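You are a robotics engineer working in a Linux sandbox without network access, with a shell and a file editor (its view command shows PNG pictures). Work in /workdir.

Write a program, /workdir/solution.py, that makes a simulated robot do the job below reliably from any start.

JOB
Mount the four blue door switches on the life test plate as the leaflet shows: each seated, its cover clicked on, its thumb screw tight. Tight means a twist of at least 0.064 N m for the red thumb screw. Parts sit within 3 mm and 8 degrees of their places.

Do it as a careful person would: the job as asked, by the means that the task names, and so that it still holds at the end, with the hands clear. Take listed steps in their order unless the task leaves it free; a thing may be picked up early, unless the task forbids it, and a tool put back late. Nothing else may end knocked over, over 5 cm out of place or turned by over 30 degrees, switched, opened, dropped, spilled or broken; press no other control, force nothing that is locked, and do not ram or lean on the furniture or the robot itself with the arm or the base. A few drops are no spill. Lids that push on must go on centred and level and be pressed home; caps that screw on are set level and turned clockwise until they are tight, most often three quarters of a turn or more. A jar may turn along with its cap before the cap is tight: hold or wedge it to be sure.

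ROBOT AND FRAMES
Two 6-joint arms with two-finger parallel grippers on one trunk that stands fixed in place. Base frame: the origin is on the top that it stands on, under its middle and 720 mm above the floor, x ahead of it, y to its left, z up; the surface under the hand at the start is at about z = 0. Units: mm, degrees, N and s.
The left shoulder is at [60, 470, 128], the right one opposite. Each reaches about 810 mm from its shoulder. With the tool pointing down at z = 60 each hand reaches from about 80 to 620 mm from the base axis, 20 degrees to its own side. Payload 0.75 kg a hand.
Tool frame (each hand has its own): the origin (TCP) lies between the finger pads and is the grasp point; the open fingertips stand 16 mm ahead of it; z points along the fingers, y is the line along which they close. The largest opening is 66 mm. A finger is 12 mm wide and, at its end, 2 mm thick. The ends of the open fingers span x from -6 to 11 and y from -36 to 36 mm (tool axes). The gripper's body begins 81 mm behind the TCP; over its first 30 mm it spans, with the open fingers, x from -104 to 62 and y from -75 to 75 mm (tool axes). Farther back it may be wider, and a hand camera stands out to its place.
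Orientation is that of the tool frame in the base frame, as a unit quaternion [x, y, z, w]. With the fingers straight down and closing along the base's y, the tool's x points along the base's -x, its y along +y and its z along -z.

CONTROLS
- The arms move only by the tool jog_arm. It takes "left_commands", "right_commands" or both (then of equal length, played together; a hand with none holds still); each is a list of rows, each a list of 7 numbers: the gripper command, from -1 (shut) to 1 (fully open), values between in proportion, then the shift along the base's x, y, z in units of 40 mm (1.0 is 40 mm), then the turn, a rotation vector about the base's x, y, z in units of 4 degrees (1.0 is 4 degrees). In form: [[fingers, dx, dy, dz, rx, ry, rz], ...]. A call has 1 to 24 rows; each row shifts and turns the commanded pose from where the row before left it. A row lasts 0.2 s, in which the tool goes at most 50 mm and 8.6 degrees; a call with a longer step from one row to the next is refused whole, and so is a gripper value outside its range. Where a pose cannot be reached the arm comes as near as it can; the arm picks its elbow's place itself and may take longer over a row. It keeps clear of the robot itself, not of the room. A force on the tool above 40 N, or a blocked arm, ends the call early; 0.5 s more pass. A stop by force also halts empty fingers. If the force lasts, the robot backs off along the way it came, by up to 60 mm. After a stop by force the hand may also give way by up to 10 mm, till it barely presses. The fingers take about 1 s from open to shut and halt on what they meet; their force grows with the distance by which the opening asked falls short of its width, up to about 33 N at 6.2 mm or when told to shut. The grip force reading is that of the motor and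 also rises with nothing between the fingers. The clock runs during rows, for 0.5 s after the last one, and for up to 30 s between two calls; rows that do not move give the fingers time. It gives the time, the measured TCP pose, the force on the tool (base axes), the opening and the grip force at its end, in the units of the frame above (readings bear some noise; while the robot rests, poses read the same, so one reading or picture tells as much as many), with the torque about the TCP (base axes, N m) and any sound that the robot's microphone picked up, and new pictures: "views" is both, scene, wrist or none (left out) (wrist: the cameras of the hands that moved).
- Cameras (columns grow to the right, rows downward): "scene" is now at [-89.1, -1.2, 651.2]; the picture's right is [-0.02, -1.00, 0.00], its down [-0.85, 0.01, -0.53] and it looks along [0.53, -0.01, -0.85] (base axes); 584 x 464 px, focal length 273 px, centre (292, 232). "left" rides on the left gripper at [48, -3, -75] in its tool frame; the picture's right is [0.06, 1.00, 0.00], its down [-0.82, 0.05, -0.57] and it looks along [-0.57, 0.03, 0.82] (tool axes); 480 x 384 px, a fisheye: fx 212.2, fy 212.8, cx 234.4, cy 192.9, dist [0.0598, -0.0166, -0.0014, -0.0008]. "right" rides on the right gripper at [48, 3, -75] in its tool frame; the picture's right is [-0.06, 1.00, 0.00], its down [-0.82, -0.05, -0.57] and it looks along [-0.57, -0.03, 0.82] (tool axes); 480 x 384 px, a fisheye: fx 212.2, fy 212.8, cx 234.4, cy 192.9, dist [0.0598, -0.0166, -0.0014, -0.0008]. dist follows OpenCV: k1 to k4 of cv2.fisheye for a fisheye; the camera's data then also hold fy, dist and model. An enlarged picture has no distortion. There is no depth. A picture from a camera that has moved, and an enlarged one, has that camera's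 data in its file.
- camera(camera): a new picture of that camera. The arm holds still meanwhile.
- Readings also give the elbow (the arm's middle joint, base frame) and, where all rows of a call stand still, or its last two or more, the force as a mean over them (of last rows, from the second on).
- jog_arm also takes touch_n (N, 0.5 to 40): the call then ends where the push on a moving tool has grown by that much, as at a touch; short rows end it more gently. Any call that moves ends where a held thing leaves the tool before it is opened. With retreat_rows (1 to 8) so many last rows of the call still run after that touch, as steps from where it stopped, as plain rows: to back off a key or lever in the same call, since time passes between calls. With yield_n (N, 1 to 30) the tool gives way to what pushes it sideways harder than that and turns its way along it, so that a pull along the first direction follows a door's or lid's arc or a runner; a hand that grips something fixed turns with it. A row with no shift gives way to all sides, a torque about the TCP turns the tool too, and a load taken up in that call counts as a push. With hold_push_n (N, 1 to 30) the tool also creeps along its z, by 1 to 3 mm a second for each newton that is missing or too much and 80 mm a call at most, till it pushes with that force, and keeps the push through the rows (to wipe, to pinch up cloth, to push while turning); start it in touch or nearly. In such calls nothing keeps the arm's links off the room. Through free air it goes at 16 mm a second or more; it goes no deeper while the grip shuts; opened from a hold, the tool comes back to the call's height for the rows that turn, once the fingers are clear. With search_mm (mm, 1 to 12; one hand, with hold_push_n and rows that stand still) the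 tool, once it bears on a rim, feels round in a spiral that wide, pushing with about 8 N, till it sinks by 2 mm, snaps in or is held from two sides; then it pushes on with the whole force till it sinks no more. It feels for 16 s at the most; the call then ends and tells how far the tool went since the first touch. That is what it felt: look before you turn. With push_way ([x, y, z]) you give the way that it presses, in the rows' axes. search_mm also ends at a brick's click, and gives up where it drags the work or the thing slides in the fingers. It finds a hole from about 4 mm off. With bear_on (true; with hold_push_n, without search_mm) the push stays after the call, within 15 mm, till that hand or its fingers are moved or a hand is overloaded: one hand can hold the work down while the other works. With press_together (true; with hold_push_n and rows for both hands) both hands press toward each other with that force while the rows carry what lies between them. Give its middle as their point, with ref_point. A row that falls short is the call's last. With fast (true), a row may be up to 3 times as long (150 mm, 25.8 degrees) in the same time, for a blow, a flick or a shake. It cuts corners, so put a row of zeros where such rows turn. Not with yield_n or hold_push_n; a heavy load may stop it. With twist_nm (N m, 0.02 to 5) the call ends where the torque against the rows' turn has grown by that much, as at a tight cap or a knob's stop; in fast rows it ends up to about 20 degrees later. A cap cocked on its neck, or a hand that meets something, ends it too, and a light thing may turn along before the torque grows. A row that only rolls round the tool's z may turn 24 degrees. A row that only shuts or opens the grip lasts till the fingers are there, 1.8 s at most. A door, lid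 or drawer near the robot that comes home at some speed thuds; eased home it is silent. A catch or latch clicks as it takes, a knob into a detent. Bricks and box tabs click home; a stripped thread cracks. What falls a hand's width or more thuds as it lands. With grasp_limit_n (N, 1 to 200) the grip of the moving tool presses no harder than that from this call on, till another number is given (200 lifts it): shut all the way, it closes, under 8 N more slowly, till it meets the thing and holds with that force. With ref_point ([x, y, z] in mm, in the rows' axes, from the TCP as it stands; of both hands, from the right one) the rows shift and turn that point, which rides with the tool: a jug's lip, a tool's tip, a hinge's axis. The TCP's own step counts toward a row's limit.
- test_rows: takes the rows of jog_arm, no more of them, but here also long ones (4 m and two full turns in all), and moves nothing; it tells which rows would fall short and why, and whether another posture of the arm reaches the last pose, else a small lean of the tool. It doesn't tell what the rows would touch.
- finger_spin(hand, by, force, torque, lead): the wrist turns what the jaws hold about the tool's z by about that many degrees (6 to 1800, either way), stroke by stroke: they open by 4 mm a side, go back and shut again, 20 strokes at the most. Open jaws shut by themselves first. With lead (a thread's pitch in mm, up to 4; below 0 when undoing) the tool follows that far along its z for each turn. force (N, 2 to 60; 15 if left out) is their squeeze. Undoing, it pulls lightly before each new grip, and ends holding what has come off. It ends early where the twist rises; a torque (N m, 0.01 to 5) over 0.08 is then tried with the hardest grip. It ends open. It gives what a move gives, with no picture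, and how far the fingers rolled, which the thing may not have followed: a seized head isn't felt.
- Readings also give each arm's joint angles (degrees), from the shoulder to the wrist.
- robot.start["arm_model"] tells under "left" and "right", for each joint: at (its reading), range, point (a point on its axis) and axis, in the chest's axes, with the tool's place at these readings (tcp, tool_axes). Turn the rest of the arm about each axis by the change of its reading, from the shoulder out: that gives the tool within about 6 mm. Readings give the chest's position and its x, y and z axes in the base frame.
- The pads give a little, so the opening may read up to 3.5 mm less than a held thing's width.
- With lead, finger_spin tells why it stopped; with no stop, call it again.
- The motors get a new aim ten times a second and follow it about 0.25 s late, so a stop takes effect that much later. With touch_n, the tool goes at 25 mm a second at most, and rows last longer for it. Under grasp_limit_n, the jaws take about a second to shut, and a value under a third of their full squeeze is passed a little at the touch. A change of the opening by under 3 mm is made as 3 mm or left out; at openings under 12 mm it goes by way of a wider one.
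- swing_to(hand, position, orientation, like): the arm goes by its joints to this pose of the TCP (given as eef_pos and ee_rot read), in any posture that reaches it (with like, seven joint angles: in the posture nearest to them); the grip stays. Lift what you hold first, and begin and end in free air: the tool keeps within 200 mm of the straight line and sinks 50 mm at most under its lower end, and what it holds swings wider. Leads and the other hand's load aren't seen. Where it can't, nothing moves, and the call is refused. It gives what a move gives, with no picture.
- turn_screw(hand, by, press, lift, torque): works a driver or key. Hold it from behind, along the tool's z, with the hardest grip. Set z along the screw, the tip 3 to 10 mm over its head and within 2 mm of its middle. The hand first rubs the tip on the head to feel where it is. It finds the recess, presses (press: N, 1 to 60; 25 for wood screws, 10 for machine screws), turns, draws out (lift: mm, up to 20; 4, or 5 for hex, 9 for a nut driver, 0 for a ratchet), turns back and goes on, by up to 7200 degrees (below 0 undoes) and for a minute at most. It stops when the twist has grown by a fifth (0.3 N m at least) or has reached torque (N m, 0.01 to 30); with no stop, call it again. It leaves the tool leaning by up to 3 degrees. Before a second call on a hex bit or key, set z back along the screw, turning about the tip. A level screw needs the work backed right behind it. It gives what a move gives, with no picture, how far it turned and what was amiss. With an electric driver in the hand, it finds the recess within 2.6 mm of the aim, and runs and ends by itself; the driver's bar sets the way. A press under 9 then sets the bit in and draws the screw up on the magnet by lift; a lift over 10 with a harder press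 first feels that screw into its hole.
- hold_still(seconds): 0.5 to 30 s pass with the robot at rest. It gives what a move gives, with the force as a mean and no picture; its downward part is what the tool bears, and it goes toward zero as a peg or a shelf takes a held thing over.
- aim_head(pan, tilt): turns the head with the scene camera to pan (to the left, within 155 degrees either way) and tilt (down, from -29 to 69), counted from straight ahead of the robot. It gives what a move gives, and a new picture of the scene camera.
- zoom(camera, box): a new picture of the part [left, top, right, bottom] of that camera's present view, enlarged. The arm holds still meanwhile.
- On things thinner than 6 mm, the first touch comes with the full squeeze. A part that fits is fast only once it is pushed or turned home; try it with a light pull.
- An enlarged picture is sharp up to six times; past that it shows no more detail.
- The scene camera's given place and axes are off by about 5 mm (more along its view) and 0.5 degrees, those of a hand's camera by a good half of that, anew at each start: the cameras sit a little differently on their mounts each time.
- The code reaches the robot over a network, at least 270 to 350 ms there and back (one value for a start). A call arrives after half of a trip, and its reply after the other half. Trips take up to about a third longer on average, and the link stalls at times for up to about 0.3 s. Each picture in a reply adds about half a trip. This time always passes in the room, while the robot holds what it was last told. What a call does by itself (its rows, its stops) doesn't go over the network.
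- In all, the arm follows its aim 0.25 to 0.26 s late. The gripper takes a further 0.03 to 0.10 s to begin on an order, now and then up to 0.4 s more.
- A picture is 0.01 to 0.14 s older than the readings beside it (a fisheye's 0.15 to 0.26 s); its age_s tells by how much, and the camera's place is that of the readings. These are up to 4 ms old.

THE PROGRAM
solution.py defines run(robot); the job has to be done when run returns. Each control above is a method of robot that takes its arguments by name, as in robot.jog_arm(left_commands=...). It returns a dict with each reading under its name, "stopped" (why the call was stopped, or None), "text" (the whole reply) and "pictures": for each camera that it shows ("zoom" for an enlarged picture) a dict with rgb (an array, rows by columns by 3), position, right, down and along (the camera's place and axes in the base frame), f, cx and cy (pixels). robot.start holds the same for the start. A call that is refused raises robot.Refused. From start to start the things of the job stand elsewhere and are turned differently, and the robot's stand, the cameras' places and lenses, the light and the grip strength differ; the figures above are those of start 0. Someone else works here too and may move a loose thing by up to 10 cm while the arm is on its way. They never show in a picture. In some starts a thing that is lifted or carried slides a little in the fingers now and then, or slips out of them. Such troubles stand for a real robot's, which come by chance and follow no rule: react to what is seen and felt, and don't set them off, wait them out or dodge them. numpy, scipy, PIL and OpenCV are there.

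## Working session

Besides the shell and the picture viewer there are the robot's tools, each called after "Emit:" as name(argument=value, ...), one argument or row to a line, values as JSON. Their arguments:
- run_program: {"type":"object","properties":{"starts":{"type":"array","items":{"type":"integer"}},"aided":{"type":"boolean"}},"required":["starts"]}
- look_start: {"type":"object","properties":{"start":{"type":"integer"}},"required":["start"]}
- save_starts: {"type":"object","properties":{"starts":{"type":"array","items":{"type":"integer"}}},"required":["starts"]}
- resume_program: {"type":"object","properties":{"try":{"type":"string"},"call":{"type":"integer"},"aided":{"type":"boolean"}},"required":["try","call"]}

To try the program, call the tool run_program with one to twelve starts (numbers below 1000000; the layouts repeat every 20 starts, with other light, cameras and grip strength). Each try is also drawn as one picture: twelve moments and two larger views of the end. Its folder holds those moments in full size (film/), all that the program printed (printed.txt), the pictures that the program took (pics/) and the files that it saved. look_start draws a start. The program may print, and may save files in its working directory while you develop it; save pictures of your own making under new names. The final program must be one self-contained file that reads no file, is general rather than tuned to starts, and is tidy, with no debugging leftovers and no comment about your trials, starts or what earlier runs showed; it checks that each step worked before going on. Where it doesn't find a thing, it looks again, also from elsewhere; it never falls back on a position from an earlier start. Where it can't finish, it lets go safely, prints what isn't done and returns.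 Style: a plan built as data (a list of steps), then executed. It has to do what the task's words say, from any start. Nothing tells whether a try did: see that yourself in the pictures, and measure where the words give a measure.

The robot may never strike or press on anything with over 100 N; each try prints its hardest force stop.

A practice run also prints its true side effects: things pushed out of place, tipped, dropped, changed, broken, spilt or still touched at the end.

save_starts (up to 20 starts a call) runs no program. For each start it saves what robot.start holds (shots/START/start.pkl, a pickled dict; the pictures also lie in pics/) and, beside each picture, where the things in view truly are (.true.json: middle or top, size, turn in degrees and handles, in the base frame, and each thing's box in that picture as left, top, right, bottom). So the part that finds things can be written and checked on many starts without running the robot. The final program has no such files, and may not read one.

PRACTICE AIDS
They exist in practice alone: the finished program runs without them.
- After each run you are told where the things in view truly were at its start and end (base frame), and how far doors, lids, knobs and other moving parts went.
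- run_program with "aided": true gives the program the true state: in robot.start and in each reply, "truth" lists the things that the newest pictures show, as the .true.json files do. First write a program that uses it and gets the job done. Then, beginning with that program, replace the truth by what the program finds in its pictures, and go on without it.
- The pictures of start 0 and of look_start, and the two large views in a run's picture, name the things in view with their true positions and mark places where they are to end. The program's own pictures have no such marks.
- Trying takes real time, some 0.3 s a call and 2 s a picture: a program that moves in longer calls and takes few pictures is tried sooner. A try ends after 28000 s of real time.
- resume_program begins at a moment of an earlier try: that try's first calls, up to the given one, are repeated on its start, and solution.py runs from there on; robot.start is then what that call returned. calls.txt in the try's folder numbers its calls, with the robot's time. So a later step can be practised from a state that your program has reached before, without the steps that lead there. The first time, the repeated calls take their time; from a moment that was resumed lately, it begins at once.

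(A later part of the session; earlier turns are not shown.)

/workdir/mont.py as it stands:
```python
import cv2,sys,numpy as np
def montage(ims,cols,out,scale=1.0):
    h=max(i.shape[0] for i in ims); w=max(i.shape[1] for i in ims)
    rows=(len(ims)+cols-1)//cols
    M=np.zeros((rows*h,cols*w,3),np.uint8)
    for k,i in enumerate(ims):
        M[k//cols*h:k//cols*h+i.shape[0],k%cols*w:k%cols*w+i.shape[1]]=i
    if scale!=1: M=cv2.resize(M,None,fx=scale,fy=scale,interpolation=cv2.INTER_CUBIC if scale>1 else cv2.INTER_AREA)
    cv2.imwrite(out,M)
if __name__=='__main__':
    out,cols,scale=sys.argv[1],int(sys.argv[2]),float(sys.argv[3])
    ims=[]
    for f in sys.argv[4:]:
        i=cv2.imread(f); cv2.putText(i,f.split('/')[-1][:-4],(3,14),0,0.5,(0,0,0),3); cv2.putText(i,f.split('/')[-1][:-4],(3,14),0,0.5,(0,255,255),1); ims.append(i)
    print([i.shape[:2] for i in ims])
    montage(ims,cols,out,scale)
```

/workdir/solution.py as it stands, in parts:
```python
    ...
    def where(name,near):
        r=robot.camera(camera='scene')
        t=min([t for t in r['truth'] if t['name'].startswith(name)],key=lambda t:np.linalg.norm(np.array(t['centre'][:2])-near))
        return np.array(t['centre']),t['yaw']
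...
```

```bash
cd /workdir; python3 - <<'E'
import json,numpy as np
c=json.load(open('runs/002_start0/pics/006_zoom.json')); print(c)
R=np.array([c['right'],c['down'],c['along']]).T;o=np.array(c['position'])
def bp(u,v,z):
    u=(u-759)/1.3;v=v/1.3
    d=R@[(u-c['cx'])/c['f'],(v-c['cy'])/c['f'],1];return np.round(o+d*(z-o[2])/d[2],1)
for n,u,v,z in [('holder',932,84,16),('holder',1337,75,16),('holder',1340,140,16),('holder',928,148,16),('hole',979,113,16),('hole',1287,106,16),('plate',833,260,10),('plate',1428,247,10),('plate',1443,448,10),('plate',812,464,10),('platebot',813,478,0),('bolt',852,272,14),('bolt',1408,260,14),('bolt',1419,423,14),('bolt',835,437,14),
 ('post',906,276,36),('post',1343,264,36),('sockTL',877,308,28),('sockTR',944,307,28),('sockBR',938,375,28),('sockBL',870,376,28),('sockbot',877,408,10),('sockTL',1311,298,28),('sockTR',1377,297,28),('sockBR',1380,365,28),('sockBL',1312,366,28),('sockbot',1313,397,10)]: print(n,bp(u,v,z))
E
```

```text
{'position': [-89.1, -1.2, 651.2], 'right': [-0.017, -0.9999, 0.0], 'down': [-0.8461, 0.0144, -0.5328], 'along': [0.5327, -0.0091, -0.8462], 'f': 1596.0, 'cx': 408.8, 'cy': 272.9, 'age_s': 0.031}
holder [439.3 131.1  16. ]
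holder [441.1 -28.7  16. ]
holder [408.7 -28.9  16. ]
holder [407.5 130.3  16. ]
hole [424.4 111.7  16. ]
hole [425.8  -8.6  16. ]
plate [359.6 163.2  10. ]
plate [361.7 -60.8  10. ]
plate [274.5 -61.6  10. ]
plate [271.8 161.8  10. ]
platebot [271.7 163.4   0. ]
bolt [351.2 154.5  14. ]
bolt [353.1 -52.7  14. ]
bolt [282.6 -53.3  14. ]
bolt [280.4 153.8  14. ]
post [333.9 129.6  36. ]
post [336.5 -27.4  36. ]
sockTL [325.6 140.6  28. ]
sockTR [325.7 116.5  28. ]
sockBR [296.9 116.6  28. ]
sockBL [296.9 140.5  28. ]
sockbot [294.5 140.9  10. ]
sockTL [327.3 -15.7  28. ]
sockTR [327.3 -39.6  28. ]
sockBR [298.4 -39.5  28. ]
sockBL [298.4 -15.4  28. ]
sockbot [296.4 -15.9  10. ]
```

```bash
mkdir -p /workdir/src; cd /workdir; cat > src/a_geometry.py <<'E'
import itertools
from dataclasses import dataclass, field

import cv2
import numpy as np
from numpy.linalg import inv, norm
from scipy.spatial import ConvexHull
from scipy.spatial.transform import Rotation

cv2.setNumThreads(1)


# ---------------------------------------------------------------- geometry (mm, degrees)

UP = np.array([0.0, 0.0, 1.0])


def rot(vector):
    """Rotation matrix of a rotation vector."""
    return cv2.Rodrigues(np.radians(np.asarray(vector, float)))[0]


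def rotvec(matrix):
    return Rotation.from_matrix(matrix[:3, :3]).as_rotvec(degrees=True)


def pose(rotation=np.eye(3), position=(0, 0, 0)):
    matrix = np.eye(4)
    matrix[:3, :3], matrix[:3, 3] = rotation, position
    return matrix


def shift(x=0.0, y=0.0, z=0.0):
    return pose(position=(x, y, z))


def turn(x=0.0, y=0.0, z=0.0):
    return pose(rot((x, y, z)))


def apply(frame, points):
    return np.asarray(points, float) @ frame[:3, :3].T + frame[:3, 3]


def unit(vectors):
    return vectors / np.maximum(norm(vectors, axis=-1, keepdims=True), 1e-9)


def angle_between(a, b):
    return np.degrees(np.arccos(np.clip(unit(np.asarray(a, float)) @ unit(np.asarray(b, float)), -1, 1)))


def least_turn(a, b):
    """The smallest rotation that takes direction a to direction b."""
    return rot(unit(np.cross(a, b)) * angle_between(a, b))


def turned_about(frame, rotation, point):
    """The frame after a rotation about a point."""
    return shift(*point) @ pose(rotation) @ shift(*-np.asarray(point)) @ frame


def gap(a, b):
    """Distance and angle between two poses."""
    return norm(a[:3, 3] - b[:3, 3]), norm(rotvec(a[:3, :3] @ b[:3, :3].T))


def blend(a, b, share):
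    return pose(rot(rotvec(b[:3, :3] @ a[:3, :3].T) * share) @ a[:3, :3], a[:3, 3] + (b[:3, 3] - a[:3, 3]) * share)
E
cat > src/b_body.py <<'E'


# ---------------------------------------------------------------- solid models

ANY, BLUE, RED, GREEN, DARK, GREY, STEEL = range(7)


def box(x0, x1, y0, y1, z0, z1):
    return np.array(list(itertools.product((x0, x1), (y0, y1), (z0, z1))), float)


def arc(x, y, radius, start=0, span=360, count=24):
    angles = np.radians(start + np.linspace(0, span, count, endpoint=span < 360))
    return np.c_[x + radius * np.cos(angles), y + radius * np.sin(angles)]


def at_height(outline, z):
    return np.c_[outline, np.full(len(outline), z)]


def prism(outline, z0, z1):
    return np.vstack([at_height(outline, z0), at_height(outline, z1)])


def lathe(x, y, *profile, count=24):
    """Corners of a round solid about a vertical axis; the profile lists (radius, z)."""
    return np.vstack([at_height(arc(x, y, radius, count=count), z) for radius, z in profile])


class Body:
    """A thing made of convex solids, (corners, stuff) each, with level rings that mark its holes."""

    def __init__(self, solids, rings=(), spacing=1.5):
        self.solids = [corners for corners, _ in solids]
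        self.stuff = [stuff for _, stuff in solids]
        self.corners = np.vstack([*self.solids, *rings])
        self.planes, self.balls, edges, first = [], [], [], 0
        for corners in self.solids:
            hull = ConvexHull(corners)
            self.planes.append(np.unique(hull.equations.round(5), axis=0))
            middle = (corners.min(0) + corners.max(0)) / 2
            self.balls.append((middle, norm(corners - middle, axis=1).max()))
            for face, (triangle, others) in enumerate(zip(hull.simplices, hull.neighbors)):
                for k, other in enumerate(others):
                    normals = hull.equations[[face, other], :3]
                    if face < other and normals[0] @ normals[1] < 0.9999:
                        edges.append((*(first + np.delete(triangle, k)), normals, False))
            first += len(corners)
        for ring in rings:
            edges += [(first + k, first + (k + 1) % len(ring), np.array([UP, UP]), True) for k in range(len(ring))]
            first += len(ring)
        samples = []
        for i, j, normals, is_ring in edges:
            length = norm(self.corners[j] - self.corners[i])
            count = max(1, round(length / spacing))
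            samples += [(i, j, (k + 0.5) / count, length / count, normals, is_ring) for k in range(count)]
        self.i, self.j, self.share, self.length, self.normals, self.is_ring = map(np.array, zip(*samples))
        run = self.corners[self.j] - self.corners[self.i]
        self.points, self.tangents = self.corners[self.i] + run * self.share[:, None], unit(run)
        self.sharp = self.is_ring | ((self.normals[:, 0] * self.normals[:, 1]).sum(1) < 0.85)
        self.low, self.high = self.corners.min(0), self.corners.max(0)
        self.middle = (self.low + self.high) / 2

    def cast(self, origin, rays):
        """Range, stuff and surface normal of what each unit ray meets first."""
        ranges, stuff, normals = np.full(len(rays), np.inf), np.full(len(rays), ANY), np.zeros((len(rays), 3))
        for planes, (middle, radius), material in zip(self.planes, self.balls, self.stuff):
            offset = middle - origin
            near = np.flatnonzero(offset @ offset - (rays @ offset) ** 2 <= radius ** 2)
            if not len(near):
                continue
            slope = rays[near] @ planes[:, :3].T
            slope[np.abs(slope) < 1e-9] = 1e-9
            reach = -(planes[:, :3] @ origin + planes[:, 3]) / slope
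            entries = np.where(slope < 0, reach, -np.inf)
            entry = entries.max(1)
            hit = (entry < np.where(slope > 0, reach, np.inf).min(1)) & (entry > 0) & (entry < ranges[near])
            near = near[hit]
            ranges[near], stuff[near], normals[near] = entry[hit], material, planes[entries[hit].argmax(1), :3]
        return ranges, stuff, normals

    def outline(self, eye, screens=()):
        """Edge samples that an eye sees past the screens, (body, pose) each, and the stuff on their two sides."""
        sight = self.points - eye
        facing = np.einsum("nkd,nd->nk", self.normals, sight) < 0
        index = np.flatnonzero(np.where(self.sharp, facing.any(1), facing[:, 0] != facing[:, 1]))
        ranges, rays = norm(sight[index], axis=1), unit(sight[index])
        across = np.cross(rays, self.tangents[index])
        keep = (self.cast(eye, rays)[0] > ranges - 0.4) & (norm(across, axis=1) > 0.3)
        for body, frame in screens:
            keep &= body.cast(apply(inv(frame), eye), rays @ frame[:3, :3])[0] > ranges
        index, across = index[keep], unit(across[keep])
        sides = np.vstack([sight[index] - 0.3 * across, sight[index] + 0.3 * across])
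        ranges, stuff, normals = (v.reshape(2, len(index), *v.shape[1:]) for v in self.cast(eye, unit(sides)))
        creased = (normals[0] * normals[1]).sum(1) < 0.85
        stepped = np.abs(np.minimum(ranges[0], 1e4) - np.minimum(ranges[1], 1e4)) > 1.5
        keep = self.is_ring[index] | (stuff[0] != stuff[1]) | ((stuff[0] != ANY) & (creased | stepped))
        stuff[:, self.is_ring[index]] = ANY
        return index[keep], across[keep], stuff[:, keep]
E
cat > src/d_vision.py <<'E'


# ---------------------------------------------------------------- pictures and pose fitting

def ramp(values, low, high):
    return np.clip((values - low) / (high - low), 0, 1)


def camera_pose(data):
    axes = np.array([data["right"], data["down"], data["along"]], float).T
    return pose(Rotation.from_matrix(axes).as_matrix(), data["position"])


class Picture:
    """An undistorted picture; frame is the camera's pose in the space in which things are located."""

    def __init__(self, data, frame=None):
        self.rgb = np.asarray(data["rgb"], np.float32)
        self.f, self.centre = data["f"], np.array([data["cx"], data["cy"]]) - 0.5
        self.frame = camera_pose(data) if frame is None else frame
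        self.size = np.array(self.rgb.shape[1::-1])
        self._blurred = {}
        smooth = self.blurred(0.8)
        red, green, blue = np.moveaxis(np.log(smooth + 6), 2, 0)
        light = smooth.max(2) / max(np.percentile(smooth.max(2), 80), 60)
        self.stuff = np.ones((7, *light.shape), np.float32)
        self.stuff[BLUE] = ramp(blue - green, 0.33, 0.5) * ramp(blue - red, 0.4, 0.6)
        self.stuff[RED] = ramp(red - green, 0.45, 0.8)
        self.stuff[GREEN] = ramp(green - np.maximum(red, blue), 0.12, 0.28)
        plain = 1 - self.stuff[BLUE:DARK].max(0)
        self.stuff[DARK] = plain * ramp(light, 0.65, 0.4)
        self.stuff[GREY] = plain * ramp(blue - red, 0.45, 0.25)
        self.stuff[STEEL] = 0.3 + 0.7 * plain

    def blurred(self, sigma):
        sigma = round(2 ** (round(2 * np.log2(sigma)) / 2), 2)
        if sigma not in self._blurred:
            self._blurred[sigma] = cv2.GaussianBlur(self.rgb, (0, 0), sigma)
        return self._blurred[sigma]

    def project(self, points):
        local = apply(inv(self.frame), points)
        return local[..., :2] / np.maximum(local[..., 2:], 1) * self.f + self.centre

    def holds(self, pixels, margin=3):
        return ((pixels >= margin) & (pixels < self.size - margin)).all(-1)

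    def on_level(self, pixel, z):
        """The point at height z that shows at a pixel."""
        ray = self.frame[:3, :3] @ np.append((np.asarray(pixel) - self.centre) / self.f, 1)
        return self.frame[:3, 3] + ray * (z - self.frame[2, 3]) / ray[2]

    def scale(self, point):
        """Pixels per mm at a point."""
        return self.f / max(apply(inv(self.frame), point)[2], 1)


def lookup(image, pixels):
    pixels = pixels.astype(np.float32)
    return cv2.remap(image, pixels[..., 0], pixels[..., 1], cv2.INTER_LINEAR, borderMode=cv2.BORDER_REPLICATE)


class Trace:
    """The edges of a body that a picture should show, and where it does show them."""

    def __init__(self, picture, body, frame, screens=()):
        eye = apply(inv(frame), picture.frame[:3, 3])
        index, across, stuff = body.outline(eye, [(other, inv(frame) @ place) for other, place in screens])
        keep = picture.holds(picture.project(apply(frame, body.points[index])))
        self.picture, self.body = picture, body
        self.index, self.across, self.stuff = index[keep], across[keep], stuff[:, keep]
        self.points = body.points[self.index]
        plain = (self.stuff[0] == self.stuff[1]) & (self.stuff[0] != ANY)
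        self.weight = body.length[self.index] * np.where(plain, 0.5, 1.0)
        self.scale = picture.scale(apply(frame, body.middle))
        self.lay(frame)

    def lay(self, frame):
        def project(points):
            return self.picture.project(apply(frame, points))
        self.pixels = project(self.points)
        self.tangent = unit(project(self.points + 0.1 * self.body.tangents[self.index]) - self.pixels)
        self.normal = self.tangent[:, ::-1] * [-1, 1]
        self.normal *= np.sign(((project(self.points + 0.1 * self.across) - self.pixels) * self.normal).sum(1))[:, None]

    def match(self, frame, spread):
        """Seek each edge along its normal; spread (pixels) is how far off it is likely to be."""
        self.lay(frame)
        step = max(0.7, spread / 4)
        offsets = np.arange(-13, 14) * step
        line = self.pixels[:, None] + self.normal[:, None] * offsets[:, None]
        image = self.picture.blurred(max(0.7, 0.6 * step))
        aside = self.tangent[:, None] * max(1.5, step, 0.35 * self.scale)
        colour = sum(lookup(image, line + k * aside) for k in (-1, 0, 1)) / 3
        contrast = np.zeros(line.shape[:2])
        contrast[:, 1:-1] = norm(colour[:, 2:] - colour[:, :-2], axis=2)
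        relative = contrast / (norm(colour, axis=2) + 40)
        score = np.maximum(relative - 0.008, 0) / (relative + 0.03)
        reach = int(np.clip(round(2.2 / step), 2, 3))
        for material in np.unique(self.stuff[self.stuff != ANY]):
            likeness = lookup(self.picture.stuff[material], line)
            for side, roll in ((0, reach), (1, -reach)):
                shown = np.roll(likeness, roll, 1)
                own, other = self.stuff[side] == material, self.stuff[1 - side] == material
                score[own] *= 0.1 + 0.9 * shown[own]
                if material in (BLUE, RED, GREEN):
                    score[other & ~own] *= 1 - 0.85 * shown[other & ~own]
        score *= (contrast >= np.roll(contrast, 1, 1)) & (contrast > np.roll(contrast, -1, 1))
        score[:, :reach] = score[:, -reach:] = 0
        best = (score * np.exp(-0.5 * (offsets / (1.3 * spread)) ** 2)).argmax(1).clip(1, len(offsets) - 2)
        rows = np.arange(len(best))
        before, peak, after = (contrast[rows, best + k] for k in (-1, 0, 1))
        self.offset = offsets[best] + step * np.clip(0.5 * (after - before) / (2 * peak - before - after + 1e-6), -1, 1)
        self.target = self.pixels + self.normal * self.offset[:, None]
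        self.strength = score[rows, best]

    def equations(self, frame, pivot):
        """Each edge's miss in pixels, and its change with a shift and a turn about the pivot."""
        camera = self.picture.frame
        world = apply(frame, self.points)
        local = apply(inv(camera), world)
        flat = local[:, :2] / local[:, 2:]
        miss = ((self.target - flat * self.picture.f - self.picture.centre) * self.normal).sum(1)
        slope = np.c_[self.normal, -(self.normal * flat).sum(1)] * (self.picture.f / local[:, 2:]) @ camera[:3, :3].T
        return miss, np.c_[slope, np.radians(np.cross(world - pivot, slope))]

    @property
    def tolerance(self):
        return max(0.8, 0.22 * self.scale)


@dataclass
class Fit:
    frame: np.ndarray
    quality: float = 0.0    # share of the expected edges that were found in place
    seen: float = 0.0       # length of the expected edges, mm
    information: np.ndarray = None


def fit(picture, body, guess, spread=3.0, sigma=(10, 10, 10, 10, 10, 10), screens=(), prior=None):
    """Refine a body's pose on a picture's edges.

    spread is how far off the guess may look (mm); sigma weighs the pull toward the prior pose (mm and degrees).
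    """
    frame, prior = guess, guess if prior is None else prior
    stiffness = np.diag(1 / np.square(sigma)) if np.ndim(sigma) == 1 else sigma
    trace = Trace(picture, body, frame, screens)
    spreads = np.geomspace(max(spread * trace.scale, 2.0), 1.5 * trace.tolerance, 4 + int(min(spread, 4)))
    for k, pixels in enumerate(spreads):
        if k in (2, len(spreads) - 1):
            trace = Trace(picture, body, frame, screens)
        if len(trace.index) < 10:
            return Fit(guess)
        trace.match(frame, pixels)
        for width in (pixels, 0.6 * pixels, 0.4 * pixels):
            pivot = apply(frame, body.middle)
            miss, slope = trace.equations(frame, pivot)
            weight = trace.weight * trace.strength / (1 + (miss / width) ** 2) ** 2 / (3 * width ** 2)
            drift = np.r_[apply(prior, body.middle) - pivot, rotvec(prior[:3, :3] @ frame[:3, :3].T)]
            information = slope.T @ (slope * weight[:, None])
            step = np.linalg.solve(information + stiffness, slope.T @ (miss * weight) + stiffness @ drift)
            frame = shift(*step[:3]) @ turned_about(frame, rot(step[3:]), pivot)
    miss = trace.equations(frame, pivot)[0]
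    found = ramp(trace.strength, 0.1, 0.45) * np.exp(-0.5 * (miss / trace.tolerance) ** 2)
    return Fit(frame, found @ trace.weight / trace.weight.sum(), trace.weight.sum(), information)
E
cat > dev/pm.py <<'E'
# parametric models, for measuring
exec(open('/workdir/src/a_geometry.py').read()+open('/workdir/src/b_body.py').read()+open('/workdir/src/d_vision.py').read())
from types import SimpleNamespace as NS
def sw(p):
    p=NS(**p)
    tab=np.vstack([[[p.t0,-p.tw],[p.t0,p.tw]],arc(p.tc,0,p.tw,-90,180,11)])
    return [(box(p.b0,p.b1,-p.bw,p.bw,0,p.z1),BLUE),(box(p.b1,p.n1,-p.bw,p.bw,p.nz,p.z1),BLUE),(box(p.n1,p.b2,-p.bw,p.bw,p.fz,p.z1),BLUE),
            (prism(tab,p.z1,p.z2),STEEL),(box(p.c0,p.c1,-p.cw,p.cw,p.z2,p.z3),BLUE),(lathe(0,0,(p.pr,p.z3),(p.pr,p.z4),count=16),DARK)],[at_height(arc(p.hx,0,p.hr,count=14),p.z2)]
SW=dict(t0=-8.5,tw=9,tc=27.5,b0=-7,b1=6,n1=9,b2=16,bw=7,nz=8,fz=6,z1=24,z2=25.5,c0=-7,c1=14,cw=7.3,z3=28,pr=2.6,z4=39,hx=27.5,hr=3.2)
def cv(p):
    p=NS(**p)
    rear=np.vstack([arc(p.x0+p.r,p.w-p.r,p.r,90,90,6),arc(p.x0+p.r,p.r-p.w,p.r,180,90,6),[[p.x1,-p.w],[p.x1,p.w]]])
    def front(i): return np.vstack([[[p.x1,i-p.w],[p.x1,p.w-i]],arc(p.hx,0,p.w-i,-90,180,13)])
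    return [(prism(rear,0,p.z1),GREY),(np.vstack([prism(front(0),0,p.z2),at_height(front(p.ch),p.z3)]),GREY),
            (lathe(0,0,(p.r0,p.z1),(p.r1,p.z4),(p.r2,p.z5)),GREY),(lathe(0,0,(p.r3,p.z5),(p.r3,p.z6),count=20),GREY)],[at_height(arc(p.h2,0,p.hr,count=18),p.z3)]
CV=dict(x0=-11.5,r=5,w=11,x1=14,hx=27.5,z1=6,z2=6.5,z3=7.5,ch=.8,r0=10,r1=10,z4=10,r2=5.5,z5=15,r3=4.8,z6=20,h2=27.5,hr=4.5)
def sc(p):
    p=NS(**p)
    return [(lathe(0,0,(p.r0,0),(p.r0,p.z1),count=12),STEEL),(lathe(0,0,(p.r1,p.z1),(p.r1,p.z2)),STEEL),(lathe(0,0,(p.r2,p.z2),(p.r2,p.z3),count=16),STEEL),
            (lathe(0,0,(p.r3,p.z3),(p.r4,p.z3+.8),(p.r4,p.z4-.8),(p.r5,p.z4),count=32),RED)],[]
SC=dict(r0=1.9,z1=10,r1=6.5,z2=12,r2=4,z3=25,r3=9.3,r4=9.8,r5=9.3,z4=37)
def pl(p):
    p=NS(**p); S=[(box(p.x0,p.x1,-p.w,p.w,0,p.z0),STEEL)]; Rg=[]
    for x in (p.bx0,p.bx1):
        for y in (-p.by,p.by): S.append((lathe(x,y,(p.br,p.z0),(p.br,p.bz),count=12),DARK))
    for k in (-1.5,-.5,.5,1.5):
        y=k*p.pitch
        def rect(x0,x1,w,z): return at_height(np.array([[x0,y-w],[x1,y-w],[x1,y+w],[x0,y+w]]),z)
        loops=[rect(p.s0,p.s1,p.sw,p.z0),rect(p.s0,p.s1,p.sw,p.sz),rect(p.i0-p.c,p.i1+p.c,p.iw+p.c,p.sz),rect(p.i0,p.i1,p.iw,p.sz-p.cz),rect(p.i0,p.i1,p.iw,p.z0)]
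        for j in range(4): S.append((np.vstack([l[[j,(j+1)%4]] for l in loops]),GREEN))
        S.append((box(p.i0,p.fx,y-p.iw,y+p.iw,p.z0,p.f0),GREEN)); S.append((box(p.fx,p.i1,y-p.iw,y+p.iw,p.z0,p.f1),GREEN))
        S.append((lathe(p.hx,y,(p.pr,p.z0),(p.pr,p.pz),count=16),STEEL)); Rg.append(at_height(arc(p.hx,y,p.hr,count=12),p.pz))
    return S,Rg
PL=dict(x0=-34,x1=54,w=112,z0=10,bx0=-25,bx1=45,by=103,br=3.5,bz=14,pitch=52,s0=-10,s1=20,sw=12,sz=30,i0=-6,i1=16,iw=7.5,c=1.5,cz=1.5,fx=6,f0=14,f1=20,hx=27.5,pr=5,pz=38,hr=3)
def draw(pic,body,frame,screens=(),zoom=1,img=None,match=True):
    im=cv2.resize(np.clip(pic.rgb,0,255).astype(np.uint8)[...,::-1],None,fx=zoom,fy=zoom,interpolation=cv2.INTER_CUBIC) if img is None else img
    t=Trace(pic,body,frame,screens)
    if len(t.index)<2: return im
    t.match(frame,1.5*t.tolerance)
    for p,g,o,s,l in zip(t.pixels,t.tangent,t.offset,t.strength,t.body.length[t.index]):
        c=(0,255,0) if abs(o)<t.tolerance and s>.25 else (0,255,255) if s>.25 and abs(o)<2*t.tolerance else (255,0,255)
        h=g*min(l*t.scale*.25,2.5)
        a=((p-h+.5)*zoom-.5)*16; b=((p+h+.5)*zoom-.5)*16
        cv2.line(im,tuple(a.astype(int)),tuple(b.astype(int)),c,1,cv2.LINE_AA,4)
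    return im
E
cat >> src/d_vision.py <<'E'


def search(picture, body, frames, radius, screens=(), keep=4):
    """Slide each of the poses across the picture by up to radius (mm); the best, as (score, pixel shift, pose)."""
    scale = picture.scale(apply(frames[0], body.middle))
    shrink = min(1.0, 1.3 / scale)
    image = cv2.resize(picture.blurred(max(0.7, 0.4 / shrink)), None, fx=shrink, fy=shrink, interpolation=cv2.INTER_AREA)
    level = norm(image, axis=2) + 40
    dx, dy = (cv2.Sobel(image, cv2.CV_32F, *order) / 4 / level[..., None] for order in ((1, 0), (0, 1)))
    whole = np.sqrt((dx ** 2 + dy ** 2).sum(2)) + 1e-6
    layers = []
    for heading in np.arange(8) * np.pi / 8:
        along = norm(dx * np.cos(heading) + dy * np.sin(heading), axis=2)
        layers.append(cv2.dilate(((along / whole) ** 4 * ramp(whole, 0.015, 0.09)).astype(np.float32), np.ones((3, 3))))
    layers += [cv2.resize(layer, image.shape[1::-1], interpolation=cv2.INTER_AREA) for layer in picture.stuff]
    reach = int(radius * scale * shrink) + 1
    layers = np.pad(np.array(layers), ((0, 0), (reach, reach), (reach, reach)), constant_values=0.2)
    windows = np.lib.stride_tricks.sliding_window_view(layers, (2 * reach + 1, 2 * reach + 1), axis=(1, 2))

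    def votes(layer, pixels, weight):
        u, v = np.clip(np.rint((pixels + 0.5) * shrink - 0.5).astype(int), 0, np.array(image.shape[1::-1]) - 1).T
        return np.tensordot(weight.astype(np.float32), windows[layer, v, u], 1)

    found = []
    for frame in frames:
        trace = Trace(picture, body, frame, screens)
        if len(trace.index) < 10:
            continue
        heading = np.rint(np.arctan2(trace.normal[:, 1], trace.normal[:, 0]) * 8 / np.pi).astype(int) % 8
        score = votes(heading, trace.pixels, trace.weight)
        for side, sign in ((0, -1), (1, 1)):
            border = (trace.stuff[side] != trace.stuff[1 - side]) & np.isin(trace.stuff[side], (BLUE, RED, GREEN))
            inward = sign * trace.normal[border] * max(scale, 1.5)
            for way in (1, -1) if border.any() else ():
                score += way * votes(8 + trace.stuff[side][border], trace.pixels[border] + way * inward, trace.weight[border])
        score /= trace.weight.sum() ** 0.75
        v, u = np.unravel_index(score.argmax(), score.shape)
        found.append((score[v, u], (np.array([u, v]) - reach) / shrink, frame))
    return sorted(found, key=lambda item: -item[0])[:keep]


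def slid_level(picture, body, frame, pixels):
    """The pose moved at its own height so that it shows shifted by so many pixels."""
    middle = apply(frame, body.middle)
    return shift(*(picture.on_level(picture.project(middle) + pixels, middle[2]) - middle)) @ frame
E
cat > dev/fit1.py <<'E'
import sys,pickle,time; sys.path.insert(0,'/workdir/dev'); sys.path.insert(0,'/workdir')
from pm import *
from mont import montage
log=pickle.load(open('/workdir/runs/008_start0/log.pkl','rb'))
pics=[e['pic'] for e in log if 'pic' in e]
B=dict(sw=Body(*sw(SW)),cover=Body(*cv(CV)),screw=Body(*sc(SC)),socket=Body(*pl(PL),spacing=2))
def centred(b,c,R): return shift(*c)@R@shift(*-b)
G=dict(sw=('sw',centred(np.array([14,0,14]),[338,334,14],turn(z=157))),swt=('sw',centred(np.array([14,0,14]),[181,288,8],turn(z=122)@turn(y=29))),
  socket=('socket',shift(301,50,0)),cover=('cover',centred(np.array([13.5,0,8]),[276,-162,8],turn(z=-32))),screw=('screw',centred(np.array([0,0,18.5]),[313,-226,10],turn(z=-30)@turn(y=-90))))
out=[];ims={}
for i,p in enumerate(pics):
    if p['name'] not in G or (p['name']=='screw' and p['side']=='left'): continue
    n,g=G[p['name']]; b=B[n]; P=Picture(p); t=time.time()
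    c=apply(g,b.middle); fr=[turned_about(g,rot([0,0,a]),c) for a in ((-8,0,8) if n!='screw' else range(0,360,10))]
    s=search(P,b,fr,15)
    fs=[fit(P,b,slid_level(P,b,f,px),spread=3) for _,px,f in s]; f=max(fs,key=lambda f:f.quality)
    f=fit(P,b,f.frame,spread=1.5)
    print(i,p['name'],round(s[0][0],2),round(f.quality,2),round(f.seen),np.round(apply(f.frame,b.middle)-c,1),np.round(rotvec(f.frame@inv(g)),1),round(time.time()-t,2))
    out.append((n,p,f.frame)); ims.setdefault(n,[]).append(draw(P,b,f.frame))
pickle.dump(out,open('/workdir/dev/fit1.pkl','wb'))
montage(ims['sw'][3:7]+ims['sw'][8:10]+ims['socket'][:3]+ims['cover'][1:4:2]+ims['screw'][:1],4,'/workdir/pics/a.png')
E
OMP_NUM_THREADS=1 python3 dev/fit1.py
```

```text
0 sw 4.89 0.33 374 [-2.5  0.7 -5.7] [ 4.7  0.5 -1.2] 0.2
1 sw 4.77 0.63 273 [ 3.9  0.8 -8.8] [ 1.1 -0.5 -2.1] 0.16
2 sw 5.24 0.5 373 [ 2.1  6.4 -5.6] [ 0.9  2.  -1.3] 0.19
3 sw 5.33 0.45 374 [-4.9 -6.1 -3.1] [ 1.7  0.8 -2.2] 0.18
4 sw 4.64 0.59 363 [ 5.9 10.7 -1.4] [ 0.   1.9 -0.7] 0.22
5 sw 5.23 0.45 392 [-8.2 -0.1 -7.5] [ 1.4 -1.  -0.4] 0.19
6 sw 4.33 0.58 285 [  8.7  -1.5 -10.4] [-0.9 -0.3 -2. ] 0.17
7 sw 4.24 0.46 238 [  2.8   4.6 -13.1] [ 2.3 -0.3 -1.5] 0.22
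8 swt 5.22 0.46 381 [-7.6  0.1 -1.7] [ 2.5  0.8 -0.6] 0.25
9 swt 4.56 0.44 389 [11.9  7.4 -3.5] [ 3.1  2.5 -1.2] 0.21
10 swt 5.42 0.6 266 [ 1.9  1.9 -4.7] [ 0.6  2.  -1. ] 0.16
11 swt 5.55 0.6 310 [-0.2  1.  -4.5] [ 0.7  1.2 -1.2] 0.16
12 socket 4.77 0.67 476 [-0.4  4.7 -4.1] [ 0.6  1.4 -1.5] 0.31
13 socket 4.59 0.54 634 [-3.3  4.6 -0.3] [-3.4 -0.6 -1.1] 0.43
14 socket 5.77 0.39 872 [-5.   7.1 -8.1] [ 2.   5.3 -1. ] 0.44
15 socket 5.17 0.62 494 [-1.2  4.5 -1.8] [ 2.2  1.5 -1.1] 0.35
16 socket 5.94 0.55 705 [-4.5  4.4 -1.9] [ 0.   1.6 -1.5] 0.38
17 socket 4.42 0.41 762 [-6.   2.9  0.7] [-4.2 -0.4 -1.5] 0.38
27 cover 4.0 0.62 311 [ 2.9 -4.4 -2.2] [-2.5 -1.6  5. ] 0.16
28 cover 4.02 0.54 335 [ 6.9 -1.7 -4.2] [-0.5 -3.8  5.1] 0.16
29 cover 3.95 0.64 299 [ 3.7  1.3 -4.4] [ 0.3 -0.6  5.2] 0.16
30 cover 3.97 0.64 326 [ 2.1  1.5 -4.2] [-0.3 -4.7  4.5] 0.17
31 cover 4.08 0.58 318 [-1.3 -1.7 -7.1] [ 1.  -0.5  5.3] 0.16
32 cover 3.99 0.61 304 [4.8 1.3 2.7] [-2.9 -1.5  4.7] 0.16
33 cover 3.8 0.66 277 [-2.8 -7.8 -8.4] [-1.2 -0.3  4.6] 0.16
34 screw 4.55 0.65 180 [ 6.3 -3.2 -5.7] [-5.1  2.2  5.9] 0.28
35 screw 4.33 0.61 205 [-0.3 -4.  -5.8] [-2.6  4.6  3.4] 0.31
36 screw 4.58 0.67 206 [ 8.1 -4.9 -2.5] [-9.8  3.7  4.7] 0.26
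37 screw 4.94 0.64 214 [ 6.5 -2.4 -0. ] [ 1.6 -3.3  3.8] 0.33
38 screw 5.07 0.54 231 [-0.8 -2.5 -6.6] [-4.1 -2.2  3.6] 0.39
```

View /workdir/pics/a.png

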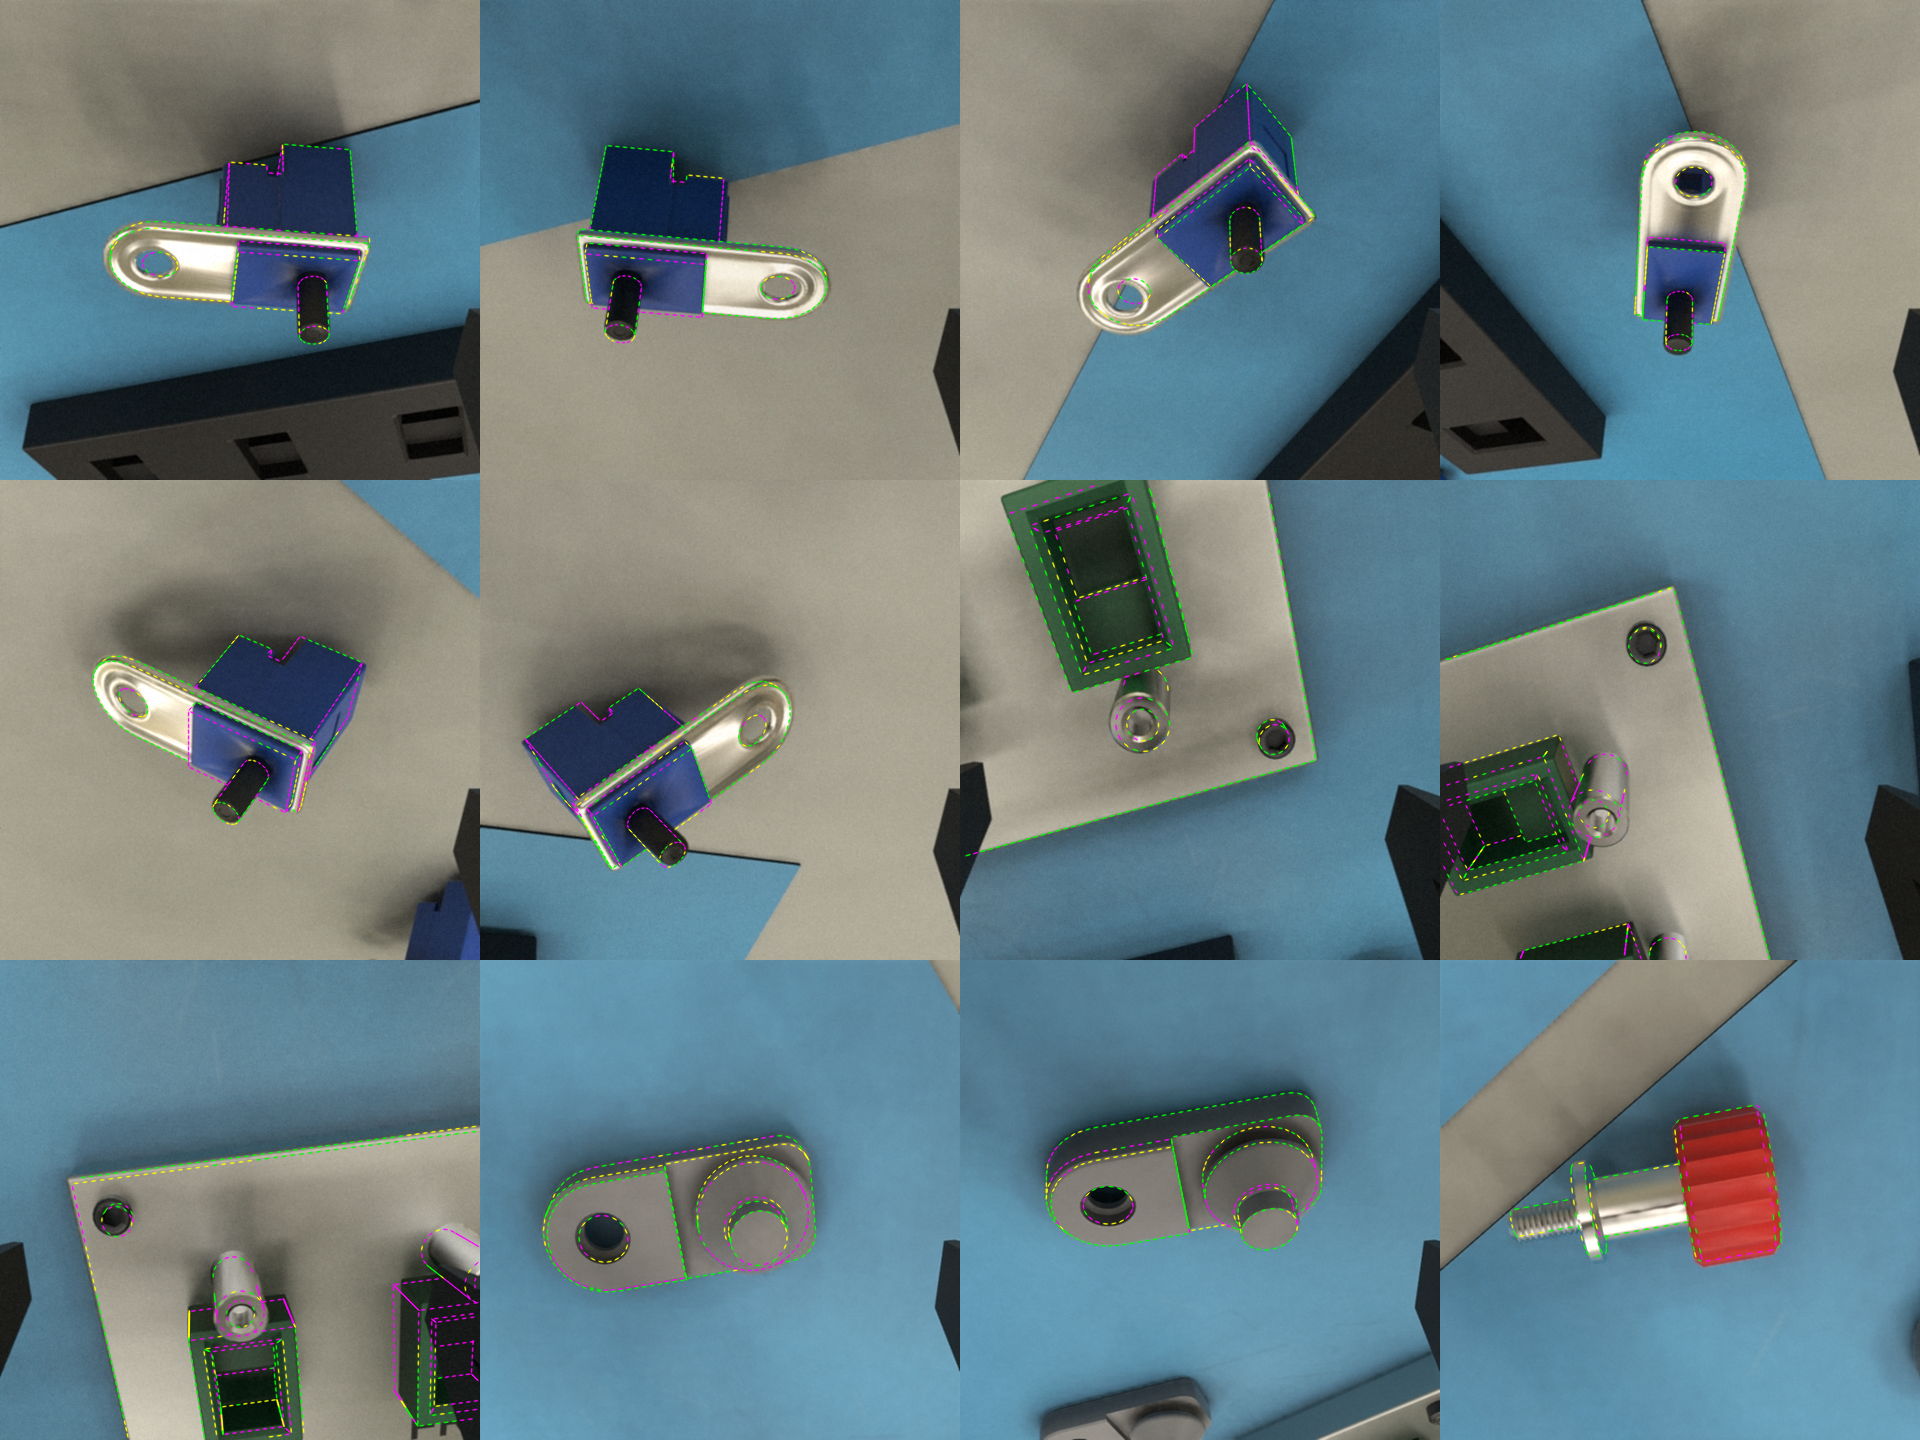

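```bash
cd /workdir; cat >> dev/pm.py <<'E'
def verts(fn,p):
    S,Rg=fn(p); return np.vstack([c for c,_ in S]+list(Rg))
def bundle(fn,p,views,fixed=(),spreads=(1.2,1.0,.8,.6,.5,.4,.3,.3),spacing=1.0,ps=1.0,verbose=True):
    """views: list of [Picture, frame, screens]"""
    p=dict(p); keys=[k for k in p if k not in fixed]; K=len(keys)
    for sp in spreads:
        b=Body(*fn(p),spacing=spacing); dV=[(verts(fn,{**p,k:p[k]+.01})-b.corners)/.01 for k in keys]
        dP=np.stack([d[b.i]*(1-b.share[:,None])+d[b.j]*b.share[:,None] for d in dV],2)
        H=np.eye(K)/ps**2; g=np.zeros(K); keep=[]
        for v in views:
            P,F=v[:2]; t=Trace(P,b,F,v[2] if len(v)>2 else ()); px=max(sp*t.scale,1.2); t.match(F,px); pv=apply(F,b.middle)
            m,J=t.equations(F,pv); Jp=np.einsum('nd,ndk->nk',J[:,:3]@F[:3,:3],dP[t.index])
            w=t.weight*t.strength/(1+(m/(.7*px))**2)**2/(3*(.7*px)**2)
            A=J.T@(J*w[:,None])+np.eye(6)*.01; Bm=J.T@(Jp*w[:,None]); a=J.T@(m*w)
            H+=Jp.T@(Jp*w[:,None])-Bm.T@np.linalg.solve(A,Bm); g+=Jp.T@(m*w)-Bm.T@np.linalg.solve(A,a); keep.append((A,Bm,a,pv))
        d=np.linalg.solve(H,g)
        for k,x in zip(keys,d): p[k]=float(p[k]+x)
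        for v,(A,Bm,a,pv) in zip(views,keep):
            s=np.linalg.solve(A,a-Bm@d); v[1]=shift(*s[:3])@turned_about(v[1],rot(s[3:]),pv)
    if verbose: print(' '.join(f'{k}={p[k]:.2f}({s:.2f})' for k,s in zip(keys,np.sqrt(np.diag(inv(H))))))
    return p
def loadpic(path):
    import json
    d=json.load(open(path[:-4]+'.json')); d['rgb']=cv2.imread(path)[...,::-1]; return d
E
cat > dev/fit2.py <<'E'
import sys,pickle,time; sys.path.insert(0,'/workdir/dev'); sys.path.insert(0,'/workdir')
from pm import *
from mont import montage
out=pickle.load(open('/workdir/dev/fit1.pkl','rb'))
res={};ims={}
b=Body(*pl(PL),spacing=2); extra=[]
for d in [loadpic('/workdir/runs/002_start0/pics/006_zoom.png')]+[e['pic'] for e in pickle.load(open('/workdir/runs/007_start0/log.pkl','rb')) if 'pic' in e][::6]:
    P=Picture(d); g=shift(301,50,0); s=search(P,b,[turned_about(g,rot([0,0,a]),[310,50,0]) for a in (-3,0,3)],15,keep=1)
    f=fit(P,b,slid_level(P,b,s[0][2],s[0][1]),spread=4); print(f.quality); extra.append(('socket',d,f.frame))
for n,fn,p,fixed in (('sw',sw,SW,('tw0','z4x','z1')),('cover',cv,CV,('w','z1x')),('screw',sc,SC,('z4',)),('socket',pl,PL,('pitch','hx'))):
    V=[[Picture(d),F] for m,d,F in out+extra if m==n]
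    if n=='sw': fixed=('hx',)
    p=bundle(fn,p,V,fixed=fixed,spreads=(1.5,1.5,1.2,1.2,1.0,1,.8,.6,.5,.4,.3,.3,.3)); res[n]=p; b=Body(*fn(p))
    q=[fit(P,b,F,spread=.7) for P,F in V]; print(n,np.round([f.quality for f in q],2))
    ims[n]=[draw(P,b,f.frame) for (P,F),f in zip(V,q)]
    res[n+'_views']=[(d,f.frame) for (m,d,F),f in zip([o for o in out+extra if o[0]==n],q)]
pickle.dump(res,open('/workdir/dev/fit2.pkl','wb'))
c=lambda i:cv2.resize(i[90:400,90:400],None,fx=1.55,fy=1.55,interpolation=cv2.INTER_CUBIC)
montage([c(i) for i in ims['sw'][3:6]+ims['sw'][8:9]]+ims['socket'][:3:2]+ims['socket'][7:8]+[ims['socket'][4]]+[c(i) for i in ims['cover'][1:4:2]+ims['screw'][1:4:2]],4,'/workdir/pics/a.png',0.9)
E
OMP_NUM_THREADS=1 python3 dev/fit2.py
```

```text
0.6199551917901087
0.48068199530893463
0.46580097266125836
0.47513967770174165
0.638869299853199
0.4700907801492716
0.5407657782224571
t0=-8.40(0.09) tw=8.49(0.03) tc=27.38(0.07) b0=-7.05(0.12) b1=5.35(0.16) n1=8.68(0.20) b2=16.44(0.11) bw=6.28(0.16) nz=9.05(0.26) fz=6.69(0.20) z1=24.82(0.26) z2=26.40(0.26) c0=-7.28(0.09) c1=13.75(0.05) cw=7.18(0.04) z3=27.85(0.26) pr=2.72(0.03) z4=39.18(0.30) hr=3.75(0.04)
sw [0.44 0.76 0.71 0.67 0.73 0.47 0.75 0.66 0.63 0.59 0.77 0.57]
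x0=-10.90(0.09) r=4.48(0.20) x1=14.00(0.08) hx=27.19(0.13) z1=5.44(0.14) z2=5.42(0.53) z3=7.21(0.13) ch=0.25(0.04) r0=9.38(0.15) r1=10.72(0.05) z4=9.30(0.14) r2=5.23(0.07) z5=14.74(0.18) r3=4.95(0.05) z6=18.56(0.16) h2=27.38(0.11) hr=4.99(0.04)
cover [0.89 0.76 0.83 0.81 0.83 0.86 0.85]
r0=1.80(0.07) z1=10.63(0.11) r1=7.13(0.08) z2=12.34(0.11) r2=4.55(0.06) z3=24.88(0.07) r3=9.19(0.13) r4=10.09(0.06) r5=9.16(0.14)
screw [0.79 0.65 0.79 0.78 0.63]
x0=-33.46(0.06) x1=53.28(0.08) w=111.38(0.05) z0=11.41(0.18) bx0=-24.60(0.09) bx1=44.62(0.08) by=102.75(0.06) br=3.66(0.04) bz=13.87(0.25) s0=-11.48(0.05) s1=20.76(0.05) sw=11.90(0.02) sz=28.15(0.19) i0=-6.35(0.08) i1=17.34(0.07) iw=7.38(0.05) c=1.28(0.05) cz=11.87(0.66) fx=5.94(0.06) f0=14.00(0.27) f1=19.52(0.23) pr=5.14(0.03) pz=38.45(0.21) hr=3.24(0.03)
socket [0.76 0.66 0.53 0.73 0.59 0.47 0.76 0.71 0.59 0.71 0.79 0.71 0.68]
```

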